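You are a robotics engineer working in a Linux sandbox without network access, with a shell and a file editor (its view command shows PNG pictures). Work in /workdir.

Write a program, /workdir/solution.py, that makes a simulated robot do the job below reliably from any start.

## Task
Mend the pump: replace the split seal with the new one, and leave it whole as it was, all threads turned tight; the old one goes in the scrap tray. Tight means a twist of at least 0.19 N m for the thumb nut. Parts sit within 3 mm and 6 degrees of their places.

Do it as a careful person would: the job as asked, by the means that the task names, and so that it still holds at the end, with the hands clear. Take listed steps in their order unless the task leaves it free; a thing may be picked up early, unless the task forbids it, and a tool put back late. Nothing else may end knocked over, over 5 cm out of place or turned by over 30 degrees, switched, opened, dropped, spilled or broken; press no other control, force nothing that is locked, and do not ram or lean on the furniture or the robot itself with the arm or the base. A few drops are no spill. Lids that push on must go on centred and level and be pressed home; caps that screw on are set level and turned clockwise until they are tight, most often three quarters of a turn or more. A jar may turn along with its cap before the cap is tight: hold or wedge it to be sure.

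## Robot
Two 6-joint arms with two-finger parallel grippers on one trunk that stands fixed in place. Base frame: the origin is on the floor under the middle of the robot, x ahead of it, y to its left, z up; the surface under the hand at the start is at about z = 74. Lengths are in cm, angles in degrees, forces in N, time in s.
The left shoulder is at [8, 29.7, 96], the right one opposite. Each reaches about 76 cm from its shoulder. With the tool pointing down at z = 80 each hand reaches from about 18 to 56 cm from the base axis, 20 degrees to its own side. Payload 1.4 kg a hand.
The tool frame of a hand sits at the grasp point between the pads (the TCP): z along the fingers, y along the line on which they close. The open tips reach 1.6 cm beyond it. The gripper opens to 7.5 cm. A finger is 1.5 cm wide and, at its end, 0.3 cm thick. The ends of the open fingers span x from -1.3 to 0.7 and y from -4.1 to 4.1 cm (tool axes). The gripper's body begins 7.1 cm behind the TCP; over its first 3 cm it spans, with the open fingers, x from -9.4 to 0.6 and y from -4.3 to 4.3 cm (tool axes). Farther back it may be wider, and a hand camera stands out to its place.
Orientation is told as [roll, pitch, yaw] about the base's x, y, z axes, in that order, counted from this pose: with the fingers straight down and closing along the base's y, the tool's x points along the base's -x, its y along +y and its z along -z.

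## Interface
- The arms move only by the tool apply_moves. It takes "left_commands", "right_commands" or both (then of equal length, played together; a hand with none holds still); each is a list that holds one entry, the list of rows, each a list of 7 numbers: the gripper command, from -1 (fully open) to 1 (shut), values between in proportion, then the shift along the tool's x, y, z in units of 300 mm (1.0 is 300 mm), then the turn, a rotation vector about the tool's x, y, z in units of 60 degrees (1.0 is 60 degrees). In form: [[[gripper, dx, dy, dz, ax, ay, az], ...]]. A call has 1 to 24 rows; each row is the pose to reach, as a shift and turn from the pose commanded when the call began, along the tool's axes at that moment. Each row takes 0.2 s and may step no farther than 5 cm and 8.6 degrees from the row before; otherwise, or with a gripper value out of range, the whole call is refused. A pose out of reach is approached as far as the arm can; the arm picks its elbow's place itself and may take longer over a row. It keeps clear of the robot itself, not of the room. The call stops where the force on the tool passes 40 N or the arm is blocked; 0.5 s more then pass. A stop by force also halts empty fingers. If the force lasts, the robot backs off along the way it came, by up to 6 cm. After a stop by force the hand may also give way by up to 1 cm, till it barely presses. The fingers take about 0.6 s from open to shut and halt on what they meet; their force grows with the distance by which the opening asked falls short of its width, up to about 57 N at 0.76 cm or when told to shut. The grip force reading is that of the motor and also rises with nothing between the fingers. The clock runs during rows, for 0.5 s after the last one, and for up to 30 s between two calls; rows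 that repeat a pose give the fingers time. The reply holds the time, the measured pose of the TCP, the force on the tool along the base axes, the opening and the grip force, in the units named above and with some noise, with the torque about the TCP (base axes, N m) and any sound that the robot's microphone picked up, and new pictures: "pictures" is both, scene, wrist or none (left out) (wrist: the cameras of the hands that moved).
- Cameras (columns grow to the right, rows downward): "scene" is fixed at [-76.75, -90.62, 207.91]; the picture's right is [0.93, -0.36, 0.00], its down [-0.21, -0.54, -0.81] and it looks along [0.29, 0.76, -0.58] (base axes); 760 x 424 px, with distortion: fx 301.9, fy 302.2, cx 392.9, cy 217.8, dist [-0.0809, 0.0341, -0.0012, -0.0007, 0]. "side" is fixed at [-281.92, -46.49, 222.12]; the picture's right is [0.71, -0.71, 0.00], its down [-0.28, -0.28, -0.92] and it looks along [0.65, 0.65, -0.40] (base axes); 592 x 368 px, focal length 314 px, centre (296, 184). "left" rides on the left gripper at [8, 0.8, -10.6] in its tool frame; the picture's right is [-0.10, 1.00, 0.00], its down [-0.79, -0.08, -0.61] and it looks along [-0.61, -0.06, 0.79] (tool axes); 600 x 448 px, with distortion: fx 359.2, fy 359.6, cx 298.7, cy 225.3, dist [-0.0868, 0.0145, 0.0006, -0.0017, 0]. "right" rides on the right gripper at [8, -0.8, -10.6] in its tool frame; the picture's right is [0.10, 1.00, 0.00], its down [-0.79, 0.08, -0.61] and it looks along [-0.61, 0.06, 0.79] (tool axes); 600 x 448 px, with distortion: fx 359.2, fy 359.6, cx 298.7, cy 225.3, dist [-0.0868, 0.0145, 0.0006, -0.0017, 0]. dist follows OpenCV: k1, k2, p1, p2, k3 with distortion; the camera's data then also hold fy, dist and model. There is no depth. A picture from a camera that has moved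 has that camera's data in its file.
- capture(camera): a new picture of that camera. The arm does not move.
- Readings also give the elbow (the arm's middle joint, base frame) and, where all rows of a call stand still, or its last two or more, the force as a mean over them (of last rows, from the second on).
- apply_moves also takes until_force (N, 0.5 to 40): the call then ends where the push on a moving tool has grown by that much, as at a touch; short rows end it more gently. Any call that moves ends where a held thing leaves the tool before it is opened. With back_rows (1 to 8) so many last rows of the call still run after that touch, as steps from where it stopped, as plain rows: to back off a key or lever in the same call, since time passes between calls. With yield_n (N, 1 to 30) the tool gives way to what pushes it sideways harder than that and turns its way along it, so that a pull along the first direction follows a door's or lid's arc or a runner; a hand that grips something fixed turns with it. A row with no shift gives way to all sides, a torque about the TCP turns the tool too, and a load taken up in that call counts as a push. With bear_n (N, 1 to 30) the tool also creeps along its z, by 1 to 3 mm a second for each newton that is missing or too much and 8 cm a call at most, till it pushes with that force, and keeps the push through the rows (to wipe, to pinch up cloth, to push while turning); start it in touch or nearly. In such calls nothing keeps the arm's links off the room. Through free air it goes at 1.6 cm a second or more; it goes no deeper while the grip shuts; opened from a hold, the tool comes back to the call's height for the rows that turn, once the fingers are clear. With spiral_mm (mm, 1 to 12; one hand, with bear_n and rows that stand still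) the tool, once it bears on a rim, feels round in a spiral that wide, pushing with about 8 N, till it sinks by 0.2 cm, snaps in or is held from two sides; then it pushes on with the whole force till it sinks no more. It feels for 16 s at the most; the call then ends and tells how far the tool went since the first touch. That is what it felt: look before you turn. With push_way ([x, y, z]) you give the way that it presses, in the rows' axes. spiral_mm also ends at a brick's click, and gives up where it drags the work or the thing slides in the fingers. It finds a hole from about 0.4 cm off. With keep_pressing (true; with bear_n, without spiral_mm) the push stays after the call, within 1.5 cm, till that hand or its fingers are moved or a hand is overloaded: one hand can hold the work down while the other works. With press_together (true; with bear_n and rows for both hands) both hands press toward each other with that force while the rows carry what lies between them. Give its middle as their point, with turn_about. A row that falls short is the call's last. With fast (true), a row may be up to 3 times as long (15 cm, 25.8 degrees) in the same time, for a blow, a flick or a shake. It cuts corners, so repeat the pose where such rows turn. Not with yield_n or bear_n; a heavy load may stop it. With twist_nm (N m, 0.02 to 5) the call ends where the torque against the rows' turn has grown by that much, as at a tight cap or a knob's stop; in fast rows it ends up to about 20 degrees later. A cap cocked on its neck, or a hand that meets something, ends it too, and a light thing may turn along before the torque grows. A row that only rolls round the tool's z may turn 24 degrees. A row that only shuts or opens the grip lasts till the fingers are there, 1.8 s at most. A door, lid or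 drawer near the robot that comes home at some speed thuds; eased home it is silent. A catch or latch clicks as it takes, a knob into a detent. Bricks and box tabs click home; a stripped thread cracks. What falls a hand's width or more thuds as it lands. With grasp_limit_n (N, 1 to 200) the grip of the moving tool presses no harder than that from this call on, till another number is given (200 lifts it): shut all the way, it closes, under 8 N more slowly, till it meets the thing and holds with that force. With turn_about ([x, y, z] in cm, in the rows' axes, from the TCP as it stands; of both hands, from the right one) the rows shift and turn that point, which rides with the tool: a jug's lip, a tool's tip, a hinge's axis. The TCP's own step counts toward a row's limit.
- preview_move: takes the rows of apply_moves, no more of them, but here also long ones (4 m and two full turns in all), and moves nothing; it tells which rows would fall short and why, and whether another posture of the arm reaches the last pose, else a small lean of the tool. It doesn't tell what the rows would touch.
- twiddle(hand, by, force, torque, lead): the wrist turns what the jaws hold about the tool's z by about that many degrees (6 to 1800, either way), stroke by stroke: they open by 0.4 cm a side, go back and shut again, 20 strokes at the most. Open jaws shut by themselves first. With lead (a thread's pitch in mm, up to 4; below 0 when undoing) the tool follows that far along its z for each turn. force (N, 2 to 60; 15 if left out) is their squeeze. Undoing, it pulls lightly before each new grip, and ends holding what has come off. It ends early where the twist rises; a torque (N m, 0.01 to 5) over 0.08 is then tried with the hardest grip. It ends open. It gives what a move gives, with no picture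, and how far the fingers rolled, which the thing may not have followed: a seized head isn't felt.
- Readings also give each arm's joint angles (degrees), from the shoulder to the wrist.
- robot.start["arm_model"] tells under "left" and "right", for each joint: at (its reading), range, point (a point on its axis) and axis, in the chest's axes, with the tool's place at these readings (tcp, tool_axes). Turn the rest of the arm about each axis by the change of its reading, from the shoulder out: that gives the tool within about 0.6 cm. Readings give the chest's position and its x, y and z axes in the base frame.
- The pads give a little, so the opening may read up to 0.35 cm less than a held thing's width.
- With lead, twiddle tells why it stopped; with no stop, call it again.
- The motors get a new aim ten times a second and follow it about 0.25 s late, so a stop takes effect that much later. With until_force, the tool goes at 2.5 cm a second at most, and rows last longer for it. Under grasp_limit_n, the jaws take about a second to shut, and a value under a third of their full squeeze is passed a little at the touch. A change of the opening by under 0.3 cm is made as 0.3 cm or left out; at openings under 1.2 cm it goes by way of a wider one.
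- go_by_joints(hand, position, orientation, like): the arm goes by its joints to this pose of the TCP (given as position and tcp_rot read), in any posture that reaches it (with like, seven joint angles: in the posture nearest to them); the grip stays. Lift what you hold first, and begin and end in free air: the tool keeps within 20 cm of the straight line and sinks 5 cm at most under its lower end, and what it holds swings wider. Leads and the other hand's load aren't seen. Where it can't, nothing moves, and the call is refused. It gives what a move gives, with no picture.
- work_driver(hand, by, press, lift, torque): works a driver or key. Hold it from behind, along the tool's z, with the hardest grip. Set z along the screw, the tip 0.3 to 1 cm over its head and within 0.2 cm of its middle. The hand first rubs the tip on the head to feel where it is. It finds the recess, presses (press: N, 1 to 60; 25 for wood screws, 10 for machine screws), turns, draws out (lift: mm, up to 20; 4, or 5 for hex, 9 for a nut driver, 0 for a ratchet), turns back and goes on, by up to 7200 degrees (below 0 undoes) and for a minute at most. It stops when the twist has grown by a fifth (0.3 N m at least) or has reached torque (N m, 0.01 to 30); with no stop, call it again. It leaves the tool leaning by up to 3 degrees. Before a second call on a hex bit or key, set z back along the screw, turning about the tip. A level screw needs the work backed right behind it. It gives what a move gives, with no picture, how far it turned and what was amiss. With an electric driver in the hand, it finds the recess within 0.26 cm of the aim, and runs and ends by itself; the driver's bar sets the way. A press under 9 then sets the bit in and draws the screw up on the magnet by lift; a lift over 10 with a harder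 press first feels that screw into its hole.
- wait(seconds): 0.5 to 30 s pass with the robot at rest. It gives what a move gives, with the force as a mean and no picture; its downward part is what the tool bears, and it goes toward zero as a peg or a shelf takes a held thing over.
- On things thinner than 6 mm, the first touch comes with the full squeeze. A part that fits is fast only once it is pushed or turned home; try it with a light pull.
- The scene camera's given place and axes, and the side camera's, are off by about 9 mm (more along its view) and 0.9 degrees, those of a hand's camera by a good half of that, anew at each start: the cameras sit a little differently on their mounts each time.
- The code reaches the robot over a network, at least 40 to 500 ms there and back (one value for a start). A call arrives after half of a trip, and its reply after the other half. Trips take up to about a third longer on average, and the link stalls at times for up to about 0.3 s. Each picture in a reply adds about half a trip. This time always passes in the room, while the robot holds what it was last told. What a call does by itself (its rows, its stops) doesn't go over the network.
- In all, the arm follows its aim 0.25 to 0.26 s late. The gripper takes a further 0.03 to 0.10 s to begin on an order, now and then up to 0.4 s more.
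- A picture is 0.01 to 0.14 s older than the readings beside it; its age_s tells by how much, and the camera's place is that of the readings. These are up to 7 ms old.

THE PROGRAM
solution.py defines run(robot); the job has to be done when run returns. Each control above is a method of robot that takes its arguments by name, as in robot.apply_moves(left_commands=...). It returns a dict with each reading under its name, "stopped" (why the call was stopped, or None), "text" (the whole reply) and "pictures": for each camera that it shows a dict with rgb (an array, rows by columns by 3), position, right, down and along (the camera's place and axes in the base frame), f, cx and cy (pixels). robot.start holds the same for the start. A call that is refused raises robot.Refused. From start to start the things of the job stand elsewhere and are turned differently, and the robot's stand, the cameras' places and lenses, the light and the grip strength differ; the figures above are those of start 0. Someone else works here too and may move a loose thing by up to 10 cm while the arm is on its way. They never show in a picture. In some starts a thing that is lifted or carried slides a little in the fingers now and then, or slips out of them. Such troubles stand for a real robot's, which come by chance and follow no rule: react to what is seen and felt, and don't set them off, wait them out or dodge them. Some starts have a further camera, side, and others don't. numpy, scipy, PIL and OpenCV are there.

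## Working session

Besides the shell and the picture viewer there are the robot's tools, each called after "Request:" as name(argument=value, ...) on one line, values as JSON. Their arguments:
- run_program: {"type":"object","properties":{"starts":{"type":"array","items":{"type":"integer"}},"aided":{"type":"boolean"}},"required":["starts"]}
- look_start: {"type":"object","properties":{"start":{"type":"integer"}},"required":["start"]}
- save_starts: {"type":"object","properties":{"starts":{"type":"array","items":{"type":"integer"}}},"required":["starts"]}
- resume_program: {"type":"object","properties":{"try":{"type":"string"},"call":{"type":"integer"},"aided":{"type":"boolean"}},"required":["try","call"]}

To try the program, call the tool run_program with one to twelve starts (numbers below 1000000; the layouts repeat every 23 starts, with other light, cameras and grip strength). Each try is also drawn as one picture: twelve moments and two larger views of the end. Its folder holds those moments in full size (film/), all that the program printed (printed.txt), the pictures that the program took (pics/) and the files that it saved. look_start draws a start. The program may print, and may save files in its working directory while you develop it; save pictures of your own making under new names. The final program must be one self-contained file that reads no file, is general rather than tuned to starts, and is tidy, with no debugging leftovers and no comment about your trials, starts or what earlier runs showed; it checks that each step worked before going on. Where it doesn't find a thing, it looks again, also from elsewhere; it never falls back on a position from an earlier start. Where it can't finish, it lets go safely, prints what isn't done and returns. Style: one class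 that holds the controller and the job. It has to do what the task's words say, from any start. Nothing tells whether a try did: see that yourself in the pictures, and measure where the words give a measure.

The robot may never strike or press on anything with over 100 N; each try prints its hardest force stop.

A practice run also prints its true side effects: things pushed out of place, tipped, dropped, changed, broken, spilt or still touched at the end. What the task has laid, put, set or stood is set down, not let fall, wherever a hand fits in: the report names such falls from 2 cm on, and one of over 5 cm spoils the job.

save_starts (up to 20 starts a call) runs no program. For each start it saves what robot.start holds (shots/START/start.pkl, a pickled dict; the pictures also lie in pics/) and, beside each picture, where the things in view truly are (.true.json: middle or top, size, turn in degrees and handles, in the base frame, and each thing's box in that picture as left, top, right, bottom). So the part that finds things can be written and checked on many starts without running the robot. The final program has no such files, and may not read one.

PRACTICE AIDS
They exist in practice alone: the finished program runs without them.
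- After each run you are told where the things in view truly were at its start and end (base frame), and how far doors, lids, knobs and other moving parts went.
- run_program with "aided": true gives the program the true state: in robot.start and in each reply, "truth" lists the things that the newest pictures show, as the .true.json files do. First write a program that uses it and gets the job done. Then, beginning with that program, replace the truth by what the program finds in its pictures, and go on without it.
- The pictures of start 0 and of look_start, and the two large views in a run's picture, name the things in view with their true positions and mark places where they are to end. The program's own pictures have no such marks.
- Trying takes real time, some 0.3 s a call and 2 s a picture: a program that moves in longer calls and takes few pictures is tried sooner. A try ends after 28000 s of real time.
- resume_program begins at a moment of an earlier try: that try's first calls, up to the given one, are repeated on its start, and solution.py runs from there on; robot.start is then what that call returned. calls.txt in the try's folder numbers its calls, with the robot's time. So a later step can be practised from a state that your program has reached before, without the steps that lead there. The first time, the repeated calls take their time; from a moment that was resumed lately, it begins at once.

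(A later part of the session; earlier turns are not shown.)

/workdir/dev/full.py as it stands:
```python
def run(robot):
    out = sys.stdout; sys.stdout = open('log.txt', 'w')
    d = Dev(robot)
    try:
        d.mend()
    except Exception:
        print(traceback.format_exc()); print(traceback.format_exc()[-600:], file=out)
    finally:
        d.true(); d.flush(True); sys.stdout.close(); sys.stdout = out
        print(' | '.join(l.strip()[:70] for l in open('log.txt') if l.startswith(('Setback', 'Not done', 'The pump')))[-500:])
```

```bash
cd /workdir && wc -l dev/p*.py dev/full.py && cat dev/p1_geom.py
```

```text
   506 dev/p1_geom.py
   424 dev/p1_v3.py
   493 dev/p1_v4.py
   495 dev/p1_v5.py
   506 dev/p1_v6.py
   504 dev/p2_ctl.py
   218 dev/p2_old.py
   253 dev/p2_v2.py
   303 dev/p2_v3.py
   453 dev/p2_v4.py
   488 dev/p2_v5.py
   488 dev/p2_v6.py
   604 dev/p3_job.py
   320 dev/p3_v3.py
   566 dev/p3_v4.py
   576 dev/p3_v5.py
   584 dev/p3_v6.py
    94 dev/p9_dev.py
    10 dev/full.py
  7885 total
"""Replaces the split seal of a dosing pump.

Lengths are in cm and angles in degrees. Poses are 4x4 matrices, and unless said otherwise they are
given in the bench frame: its origin lies on the service board under the pump's axis, z points up, y runs
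along the yoke and x away from the robot.
"""
from contextlib import suppress
from itertools import islice
from types import SimpleNamespace as Record

import cv2
import numpy as np
from numpy.linalg import inv, norm
from scipy.linalg import block_diag
from scipy.spatial.transform import Rotation


# ---------------------------------------------------------------- poses

def frame(position=(0, 0, 0), axes=None):
    pose = np.eye(4)
    pose[:3, 3] = position
    if axes is not None:
        pose[:3, :3] = axes
    return pose


def rot(vector):
    return Rotation.from_rotvec(vector, degrees=True).as_matrix()


def attitude(yaw, tilt, roll=0.0):
    """Tool axes with the fingers raised from straight down by tilt, toward the heading yaw."""
    return Rotation.from_euler('xyz', [roll, -tilt, yaw], degrees=True).as_matrix() @ np.diag([-1.0, 1.0, -1.0])


def carry(pose, points):
    return np.asarray(points) @ pose[:3, :3].T + pose[:3, 3]


def nudged(pose, step):
    """The pose shifted by step[:3] and turned about its own origin by step[3:]."""
    return frame(pose[:3, 3] + step[:3], rot(step[3:]) @ pose[:3, :3])


def gap(to, start):
    """The step that nudges start onto to."""
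    turn = Rotation.from_matrix(to[:3, :3] @ start[:3, :3].T).as_rotvec(degrees=True)
    return np.r_[to[:3, 3] - start[:3, 3], turn]


def heading(pose):
    return np.degrees(np.arctan2(-pose[1, 0], -pose[0, 0]))


def between(start, end, share):
    """A tool pose on the way from start to end; the hand turns by the front, as its wrist requires."""
    turn = np.r_[end[:3, 3] - start[:3, 3], 0, 0, heading(end) - heading(start)]
    rest = gap(nudged(end, -turn), start)
    return nudged(nudged(start, share * rest), share * turn)


def raised(pose, height):
    return frame((0, 0, height)) @ pose


def spread(*sigmas):
    return np.diag(np.square(sigmas).astype(float))


def lever(offset, axes=np.eye(3)):
    """The matrix that makes of a step in given axes about one point the step about a point offset from it."""
    matrix = np.eye(6)
    matrix[:3, 3:] = np.radians(np.cross(np.eye(3), offset)).T
    return matrix @ np.kron(np.eye(2), axes)


def lean(pose):
    return np.degrees(np.arccos(min(pose[2, 2], 1)))


def yaw_of(pose):
    """How far a part that looks the same from both ends is turned."""
    return (np.degrees(np.arctan2(pose[1, 0], pose[0, 0])) + 90) % 180 - 90


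def ahead(yaw):
    return rot((0, 0, yaw))[:, 0]


# ---------------------------------------------------------------- arm kinematics

JOINTS = [0, 1, 3, 4, 5, 6]
STIFFNESS = np.array([1.4, 1.4, 1.4, 0.175, 0.175, 0.175])  # N m a degree


def forward(chain, angles):
    """The tool's pose and its Jacobian (cm and degrees a degree), in the base frame."""
    moved, axes, points = np.eye(4), [], []
    for axis, point, turn in zip(chain.axes, chain.points, Rotation.from_rotvec(
            chain.axes * (angles - chain.at)[:, None], degrees=True).as_matrix()):
        axes.append(moved[:3, :3] @ axis)
        points.append(carry(moved, point))
        moved = moved @ frame(point - turn @ point, turn)
    tool = moved @ chain.tool
    return tool, np.c_[np.radians(np.cross(axes, tool[:3, 3] - points)), axes].T


def dead_band(chain, angles):
    """How far each joint's command has to lead before it moves; the shoulder's grows with the arm's reach."""
    tool, _ = forward(chain, angles)
    reach = norm((carry(tool, (-4, 0, -14)) - chain.points[0])[:2])
    return np.array([0.22, max(0.35, 0.027 * reach - 0.25), 0.58, 0.6, 0.55, 0.4])


def inverse(chain, pose, seed, margin=0.0):
    """The joint angles that come nearest to a pose in the base frame, and the step by which they miss it."""
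    def assess(angles):
        tool, jacobian = forward(chain, angles)
        return angles, gap(pose, tool) * weight, jacobian * weight[:, None]

    low, high = chain.range[:, 0] + margin, chain.range[:, 1] - margin
    weight, damping = np.array([1, 1, 1, 0.1, 0.1, 0.1]), 1e-4
    angles, miss, jacobian = assess(np.clip(seed, low, high))
    for _ in range(40):
        if norm(miss) < 0.002 or damping > 1:
            break
        pull = jacobian.T @ miss
        usable = jacobian * np.where(pull < 0, angles > low, angles < high)
        step = np.linalg.solve(usable.T @ usable + damping * np.eye(6), usable.T @ miss)
        trial = assess(np.clip(angles + step * 20 / max(20, np.abs(step).max()), low, high))
        if norm(trial[1]) < norm(miss) - 1e-4:
            (angles, miss, jacobian), damping = trial, max(damping / 4, 1e-5)
        else:
            damping *= 10
    return angles, miss / weight


# ---------------------------------------------------------------- shapes

def prism(radius, low, high, half=(0, 0), hole=0.0, at=None, rims=(0, 1), bevel=0.0):
    """An upright cylinder or, with half, a box whose corners are rounded; rims lists the ends that show."""
    return Record(radius=radius, ends=(low, high), half=np.array(half, float), hole=hole,
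                  at=np.eye(4) if at is None else at, rims=rims, bevel=bevel)


def segment(start, end):
    """Edge samples along a line. A sample is a row of six: a point and the edge's direction there."""
    start, way = np.array(start, float), np.subtract(end, start)
    count = max(2, round(norm(way) / 0.25))
    return np.c_[start + (np.arange(count)[:, None] + 0.5) / count * way, np.tile(way / norm(way), (count, 1))]


def polyline(points):
    return np.vstack([segment(a, b) for a, b in zip(points, points[1:])])


def contour(radius, height, half=(0, 0)):
    """Edge samples anticlockwise round a circle or a rounded box."""
    count = 4 * max(2, round(radius * 8))
    angle = (np.arange(count) + 0.5) * 2 * np.pi / count
    (hx, hy), cos, sin = half, np.cos(angle), np.sin(angle)
    edges = [np.c_[radius * cos + np.sign(cos) * hx, radius * sin + np.sign(sin) * hy,
                   np.full(count, height), -sin, cos, np.zeros(count)][:count if radius > 0.3 else 0]]
    for side in (-1, 1) if hy else ():
        x, y = side * (hx + radius), side * (hy + radius)
        edges += [segment((x, -side * hy, height), (x, side * hy, height)),
                  segment((side * hx, y, height), (-side * hx, y, height))]
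    return np.vstack(edges)


def silhouette(edges, solid, eye, facing):
    """Moves the samples of a contour to where a bevelled wall stands out; it faces outward (1) or inward (-1)."""
    (low, high), bevel = solid.ends, solid.bevel
    normals, toward = facing * np.c_[edges[:, 4], -edges[:, 3]], eye - edges[:, :3]
    corner = np.digitize(np.degrees(np.arctan2(toward[:, 2], (toward[:, :2] * normals).sum(1))), (45, 90, 135))
    places = edges[:, :2] - normals * np.array([bevel, 0, 0, bevel])[corner, None]
    edges = np.c_[places, np.array([low, low + bevel, high - bevel, high])[corner], edges[:, 3:]]
    return edges[np.isin(corner // 2, solid.rims)]


def outline(solid, eye):
    """The edge samples of a prism seen from eye: its rims and the two sides of its silhouette."""
    eye, (hx, hy), radius, top = carry(inv(solid.at), eye), solid.half, solid.radius, solid.ends[1]
    if solid.bevel:
        edges = [silhouette(contour(radius, top, solid.half), solid, eye, 1),
                 silhouette(contour(solid.hole, top), solid, eye, -1)]
    else:
        edges = [contour(radius, solid.ends[k], solid.half) for k in solid.rims] + [contour(solid.hole, top)]
    eye = eye[:2]
    corners = np.array([(hx, hy), (hx, -hy), (-hx, hy), (-hx, -hy)]) - eye
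    distance = np.maximum(norm(corners, axis=1), radius + 0.01)
    for side in (-1, 1) if solid.ends[1] - solid.ends[0] > 0.2 else ():
        bearing = np.arctan2(corners[:, 1], corners[:, 0]) + side * np.arcsin(radius / distance)
        k = np.argmax(side * np.sin(bearing - np.arctan2(-eye[1], -eye[0])))
        x, y = eye + np.sqrt(distance[k] ** 2 - radius ** 2) * np.array([np.cos(bearing[k]), np.sin(bearing[k])])
        edges.append(segment((x, y, solid.ends[0] + solid.bevel), (x, y, top - solid.bevel)))
    return carry_edges(solid.at, np.vstack(edges))


def carry_edges(pose, edges):
    return np.c_[carry(pose, edges[:, :3]), edges[:, 3:] @ pose[:3, :3].T]


def placed(shape, pose):
    return [Record(**{**vars(solid), 'at': pose @ solid.at}) for solid in shape]


def hidden(points, eye, solid):
    """Which of the points the prism hides from eye."""
    into = inv(solid.at)
    start = carry(into, points)
    ray = carry(into, eye) - start + 1e-9
    half = solid.half + solid.radius * (0.7 if solid.half[1] else 1) - 0.02
    a, b = (np.r_[-half, solid.ends[0] + 0.02] - start) / ray, (np.r_[half, solid.ends[1] - 0.02] - start) / ray
    enter, leave = np.maximum(np.minimum(a, b).max(1), 0), np.minimum(np.maximum(a, b).min(1), 1)

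    def off_axis(share):
        return norm(start[:, :2] + share[:, None] * ray[:, :2], axis=1)

    blocked = (enter < leave) & (np.maximum(off_axis(enter), off_axis(leave)) > solid.hole + solid.bevel + 0.02)
    if solid.half[1]:
        return blocked
    nearest = -(start[:, :2] * ray[:, :2]).sum(1) / (ray[:, :2] ** 2).sum(1)
    return blocked & (off_axis(np.clip(nearest, enter, np.maximum(enter, leave))) < solid.radius - solid.bevel - 0.02)


def seen_edges(shape, eye, others=()):
    edges = np.vstack([outline(solid, eye) for solid in shape])
    for solid in [*shape, *others]:
        edges = edges[~hidden(edges[:, :3], eye, solid)]
    return edges


STUD_Y, STUD_TOP = 4.5, 14.0
BLOCK = [prism(0.1, 0.3, 3.18, (3.4, 5.5)), prism(1.75, 3.2, 5.0, rims=(1,), bevel=0.15),
         prism(0.01, -0.03, 0.0, (1.0, 3.0), at=frame((-3.61, 0, 1.7), rot((0, -90, 0))), rims=(1,))]
for _side in (-1, 1):
    _port = frame((0, 0, 1.75), rot((-90 * _side, 0, 0)))
    BLOCK += [prism(0.39, 3.2, STUD_TOP, at=frame((0, _side * STUD_Y, 0)), bevel=0.13),
              prism(0.4, 4.99, 5.0, at=frame((0, _side * 0.75, 0)), rims=(1,)),
              prism(0.58, 5.7, 7.45, at=_port, rims=()), prism(1.22, 7.45, 7.78, at=_port)]
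SEAL = [prism(2.6, 0, 1.0, hole=1.8, bevel=0.1)]
YOKE = [prism(0.8, 0, 1.0, (0.9, 5.1), bevel=0.08), prism(1.15, 0.99, 1.0, rims=(1,)),
        *(prism(0.43, 0.99, 1.0, at=frame((0, y, 0)), rims=(1,)) for y in (-STUD_Y, STUD_Y))]
NUT = [prism(0.9, 0, 0.5, rims=(0,)), prism(1.35, 0.5, 1.6, bevel=0.1), prism(0.41, 1.59, 1.6, rims=(1,))]
TRAY = [prism(0.8, 0, 2.8, (4.2, 4.7))]
BARREL = [prism(2.29, 0, 6.4), prism(2.28, 6.4, 7.4), prism(1.05, 7.4, 8.2, rims=()),  # cylinder, guide bush
          prism(0.6, 8.2, 11.2, rims=(1,), bevel=0.2)]  # the piston's rod


def footprint(shape):
    return np.vstack([carry(solid.at, contour(solid.radius, solid.ends[0], solid.half)[::3, :3]) for solid in shape])


def clearance(points, solid):
    """How near the points come to the prism when they are lowered straight from above."""
    reach = np.abs(solid.at[:3, :3]) @ np.r_[solid.half + solid.radius, np.ptp(solid.ends) / 2]
    middle = carry(solid.at, (0, 0, np.mean(solid.ends)))
    if solid.at[2, 2] > 0.9:
        aside = norm(np.maximum(np.abs(carry(inv(solid.at), points)[:, :2]) - solid.half, 0), axis=1) - solid.radius
    else:
        aside = norm(np.maximum(np.abs(points - middle)[:, :2] - reach[:2], 0), axis=1)
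    return np.maximum(aside, points[:, 2] - middle[2] - reach[2]).min()


# The two edges of a finger that show against the background, in the tool frame with the jaws shut.
FINGER_INNER = np.array([(0.55, 0.02, 1.58), (-0.35, 0.02, 1.58), (-0.95, 0.02, 1.12), (-1.49, 0.03, 0.57),
                         (-2.41, 0.06, -0.55), (-3.35, 0.115, -1.66), (-4.6, 0.2, -3.0)])
FINGER_OUTER = np.array([(0.62, 0.3, 1.42), (0.62, 0.54, 0.11), (0.62, 0.72, -0.92), (0.62, 0.9, -1.47),
                         (0.62, 1.28, -2.38), (0.62, 1.76, -3.53), (0.62, 2.18, -4.51), (0.55, 2.41, -5.04)])
FINGER_ROOT = np.array([(0.45, 2.55, -5.5), (0.5, 2.6, -7.5), (0.5, 0, -8), (-7, 0, -5.5)])


def fingers(points, width):
    return [(points + (0, width / 2, 0)) * (1, side, 1) for side in (-1, 1)]


def hand_points(width):
    """Points on the underside of the fingers, the gripper's body, the wrist and the camera."""
    rim = polyline(np.vstack([FINGER_OUTER[::-1], FINGER_INNER, [(-8.8, 0, -5.3)]]))[::2, :3] * (1, 0, 1)
    thickness = np.interp(rim[:, 2], (-5.3, -2, 0, 1.6), (2.5, 1.1, 0.55, 0.3))
    finger = np.vstack([rim + np.outer(thickness * share, (0, 1, 0)) for share in (0, 0.5, 1)])
    body = [(x, y, -6.3) for x in np.linspace(-9.4, 0.6, 9) for y in np.linspace(-4.3, 4.3, 8)]
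    camera = [(x, y, -10.6 + 0.77 * (x - 8)) for x in np.linspace(6, 10, 5) for y in np.linspace(-3, 3, 6)]
    strut = segment((0.6, 0, -10), (6, 0, -11))[::4, :3]
    return np.vstack([*fingers(finger, width), body, camera, strut, contour(5, -14)[::6, :3] - (4.4, 0, 0)])


# ---------------------------------------------------------------- pictures

# Hue, its tolerance and the least saturation, on OpenCV's scales.
COLOURS = {'orange': (15, 10, 85), 'blue': (109, 10, 160), 'red': (177, 8, 120)}


def picture_pose(picture):
    axes = Rotation.from_matrix(np.c_[picture['right'], picture['down'], picture['along']])
    return frame(picture['position'], axes.as_matrix())


def make_view(picture):
    """A picture with its lens and its colour gradients; free marks the pixels that may be used."""
    smooth = cv2.GaussianBlur(24 * np.sqrt(picture['rgb'].astype(np.float32) + 20), (0, 0), 0.9)
    free = np.zeros(smooth.shape[:2], np.float32)
    free[3:-3, 3:-3] = 1
    return Record(rgb=picture['rgb'], focal=np.array([picture['f'], picture.get('fy', picture['f'])]),
                  centre=np.array([picture['cx'], picture['cy']]), dist=picture.get('dist', np.zeros(5)), free=free,
                  du=cv2.Sobel(smooth, -1, 1, 0) / 8, dv=cv2.Sobel(smooth, -1, 0, 1) / 8)


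def project(view, points):
    """Pixels of points given in the camera's frame."""
    x, y = np.moveaxis(np.clip(points[..., :2] / np.maximum(points[..., 2:], 0.5), -1.4, 1.4), -1, 0)
    k1, k2, p1, p2, k3 = view.dist
    r = x * x + y * y
    gain = 1 + r * (k1 + r * (k2 + r * k3))
    bent = [x * gain + 2 * p1 * x * y + p2 * (r + 2 * x * x), y * gain + p1 * (r + 2 * y * y) + 2 * p2 * x * y]
    return np.stack(bent, -1) * view.focal + view.centre


def sample(image, pixels):
    pixels = pixels.astype(np.float32)
    return cv2.remap(image, pixels[..., 0], pixels[..., 1], cv2.INTER_LINEAR)


def project_edges(view, pose, edges):
    """The pixels of edge samples and the edges' normals there."""
    pixels = project(view, carry(pose, edges[:, :3]))
    along = project(view, carry(pose, edges[:, :3] + 0.01 * edges[:, 3:])) - pixels
    return pixels, along[:, ::-1] * (-1, 1) / (norm(along, axis=1)[:, None] + 1e-9)


def edge_strength(view, pixels, normals):
    """The contrast across each edge (rows) at each of the pixels tried for it (columns)."""
    du, dv = sample(view.du, pixels), sample(view.dv, pixels)
    nu, nv = normals.astype(np.float32).T[:, :, None, None]
    return np.sqrt(np.maximum(((du * nu + dv * nv) ** 2 - 2 * (du * nv - dv * nu) ** 2).mean(-1), 0))


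def match_edges(view, pixels, normals, blur):
    """For each sample the offset along its normal to the edges nearby, its weight, and how well it matches."""
    steps = np.arange(-3 * blur - 1, 3 * blur + 1.01, 0.5)
    strength = edge_strength(view, pixels[:, None] + steps[:, None] * normals[:, None], normals)
    before, here, after = strength[:, :-2], strength[:, 1:-1], strength[:, 2:]
    peak = (here > before) & (here >= after)
    offset = steps[1:-1] + peak * 0.25 * (before - after) / np.minimum(before - 2 * here + after, -1e-6)
    votes = peak * here ** 2 / (here ** 2 + 16) * np.exp(-0.5 * (offset / blur) ** 2)
    total = votes.sum(1)
    weight = np.minimum(total, 1) * total / (total + 0.15)
    return (votes * offset).sum(1) / (total + 1e-9), weight, votes.max(1)


def scan_edges(view, pose, edges, reach):
    """A square of shifts up to reach pixels, and for each how well the shifted edges match the picture."""
    steps = np.arange(-reach, reach + 1, 1.5)
    shifts = np.stack(np.meshgrid(steps, steps), -1).reshape(-1, 2)
    pixels, normals = project_edges(view, pose, edges[::1 + len(edges) // 400])
    strength = edge_strength(view, pixels[:, None] + shifts, normals) ** 2
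    return shifts, cv2.GaussianBlur((strength / (strength + 25)).mean(0).reshape(len(steps), -1), (0, 0), 0.8)


def unmasked(view, pose, edges):
    if not len(edges):
        return edges
    return edges[sample(view.free, project(view, carry(pose, edges[None, :, :3])))[0] > 0.99]


def on_one_line(edges):
    """Which pairs of samples lie on the same straight edge."""
    turns, jumps = np.diff(edges[:, 3:], axis=0), np.cross(np.diff(edges[:, :3], axis=0), edges[1:, 3:])
    line = np.r_[0, np.cumsum(norm(turns, axis=1) + norm(jumps, axis=1) > 1e-4)]
    return (line[:, None] == line).astype(float)


def fit_edges(view, edges_from, place, prior, trust=lambda step: 1.0):
    """Fits a model to a picture.

    place(step) is the model's pose in the camera's frame, for a step of six with the covariance prior, and
    edges_from(eye) gives its edge samples. Returns the step, its covariance and its quality: the share of
    edges found, times trust(step). Glints shift a straight edge as a whole, so its samples share an error.
    """
    def linearise(step):
        pose = place(step)
        edges = unmasked(view, pose, edges_from(inv(pose)[:3, 3]))
        if len(edges) < 12:
            return edges, None
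        pixels = project(view, carry(pose, edges[:, :3]))
        moved = [project(view, carry(place(step + 0.01 * unit), edges[:, :3])) for unit in np.eye(6)]
        return edges, 100 * (np.stack(moved, -1) - pixels[..., None])

    def refine(step):
        for blur in (3.0, 2.0, 1.4, 1.0):
            if blur > 1.2 * reach and blur > 1.5:
                continue
            edges, flow = linearise(step)
            if flow is None:
                return nothing
            together = on_one_line(edges)
            for _ in range(3):
                pixels, normals = project_edges(view, place(step), edges)
                offset, weight, quality = match_edges(view, pixels, normals, blur)
                slope = np.einsum('ij,ijk->ik', normals, flow)
                weight = weight / (blur ** 2 * (1 + len(edges) / 150))
                pull = slope.T * weight
                pull = pull - pull @ together * weight / (0.5 + together @ weight)
                cov = inv(pull @ slope + stiffness)
                step = step + cov @ (pull @ offset - stiffness @ step)
        quality = quality.mean() * trust(step)
        merit = quality - 0.15 * (step @ stiffness @ step) / np.sqrt(len(edges))
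        return Record(step=step, cov=cov, quality=quality, merit=merit, count=len(edges))

    stiffness, nothing = inv(prior), Record(step=np.zeros(6), cov=prior, quality=0.0, merit=-1.0, count=0)
    edges, flow = linearise(np.zeros(6))
    if flow is None:
        return nothing
    flow = flow.mean(0)
    scatter = flow @ prior @ flow.T + 0.5 * np.eye(2)
    reach = min(np.sqrt(scatter.diagonal().max()), 16)
    shifts, score = scan_edges(view, place(np.zeros(6)), edges, 3 * reach)
    score -= 0.003 * np.einsum('ij,jk,ik->i', shifts, inv(scatter), shifts).reshape(score.shape)
    peaks = np.flatnonzero(score >= cv2.dilate(score, np.ones((3, 3))))
    starts = shifts[peaks[np.argsort(-score.ravel()[peaks])[:3]]] @ (prior @ flow.T @ inv(scatter)).T
    return max(map(refine, [np.zeros(6), *starts]), key=lambda fit: fit.merit)


def fit_mount(view, mount, width):
    """The camera's true pose in the tool frame, from the fingers that it shows, and the share of edges found."""
    edges = np.vstack([polyline(line) for edge in (FINGER_INNER, FINGER_OUTER) for line in fingers(edge, width)])
    fits = []
    for depth in (0, -0.6, 0.6, -1.2, 1.2):
        guess = mount @ frame((0, 0, depth))
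        fit = fit_edges(view, lambda eye: edges, lambda step: inv(nudged(guess, step)), spread(*[0.45] * 6))
        fits.append((nudged(guess, fit.step), fit.quality))
    return max(fits, key=lambda fit: fit[1])


def mask_hand(view, mount, width):
    hand = np.zeros(view.free.shape, np.uint8)
    for finger in fingers(np.vstack([FINGER_INNER[::-1], FINGER_OUTER, FINGER_ROOT]), width):
        cv2.fillPoly(hand, [project(view, carry(inv(mount), finger)).round().astype(np.int32)], 1)
    body = project(view, carry(inv(mount), [(0.7, y, -6.2) for y in (-8, -4, 0, 4, 8)]))
    cv2.fillPoly(hand, [np.vstack([body, body[::-1] + (0, 999)]).round().astype(np.int32)], 1)
    view.free[cv2.dilate(hand, np.ones((9, 9), np.uint8)) > 0] = 0


def rays(view, pixels):
    """Directions in the camera's frame for pixels."""
    flat = cv2.undistortPoints(np.reshape((pixels - view.centre) / view.focal, (-1, 1, 2)), np.eye(3), view.dist)
    return np.c_[flat[:, 0], np.ones(len(flat))]


def on_level(view, pixels, height):
    """Where the rays through pixels meet a level plane."""
    ways = rays(view, pixels) @ view.pose[:3, :3].T
    return view.pose[:3, 3] + ways * ((height - view.pose[2, 3]) / np.minimum(ways[:, 2:], -0.05))


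def colour_mask(view, colour, strictness=1.0):
    hue, saturation, value = cv2.split(cv2.cvtColor(cv2.GaussianBlur(view.rgb, (0, 0), 1), cv2.COLOR_RGB2HSV))
    middle, width, least = COLOURS[colour]
    off = np.abs((hue.astype(int) - middle + 90) % 180 - 90)
    return (off <= width) & (saturation >= strictness * least) & (value > 35)


def blobs(view, colour, least=20):
    """The pixels of each patch of a colour."""
    count, labels = cv2.connectedComponents((colour_mask(view, colour) & (view.free > 0)).astype(np.uint8))
    sizes = np.bincount(labels.ravel(), minlength=count)
    return [np.argwhere(labels == k)[:, ::-1].astype(float) for k in range(1, count) if sizes[k] >= least]


def colour_share(view, colour, points):
    """The share of the points that show a colour, of those that the hand leaves free."""
    if not len(points):
        return 0.0
    pixels = project(view, carry(inv(view.pose), points))[None]
    free = sample(view.free, pixels) > 0.99
    return (sample(colour_mask(view, colour, 0.75).astype(np.float32), pixels) * free).sum() / max(free.sum(), 1)


def places_by_colour(view, colour, height, yaws):
    """Poses on the board for a thing that has a colour at some height."""
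    poses = []
    for patch in sorted(blobs(view, colour), key=len)[-4:]:
        points = on_level(view, patch, height)
        poses += [frame((points.min(0) + points.max(0)) / 2 * (1, 1, 0), rot((0, 0, yaw))) for yaw in yaws]
    return poses


def places_by_edges(view, shape, yaws, others):
    """The few poses on the board, near the camera, at which a shape's edges match best."""
    eye, scored = view.pose[:3, 3], []
    for x, y in np.mgrid[-18:19:3, -36:37:3].reshape(2, -1).T:
        foot = carry(inv(view.pose), (x, y, 0))
        if norm(eye[:2] - (x, y)) > 40 or norm(foot[:2]) > foot[2]:
            continue
        for yaw in yaws:
            pose = frame((x, y, 0), rot((0, 0, yaw)))
            seen = inv(view.pose) @ pose
            edges = seen_edges(shape, carry(inv(pose), eye), placed(others, inv(pose)))
            free = unmasked(view, seen, edges)
            if len(free) > max(25, 0.6 * len(edges)):
                shifts, score = scan_edges(view, seen, free, 1.6 * view.focal[0] / foot[2])
                pose[:3, 3] = on_level(view, project(view, foot) + shifts[score.argmax()], 0)[0]
                scored.append((score.max(), pose))
    return [pose for _, pose in sorted(scored, key=lambda entry: -entry[0])[:8]]
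```

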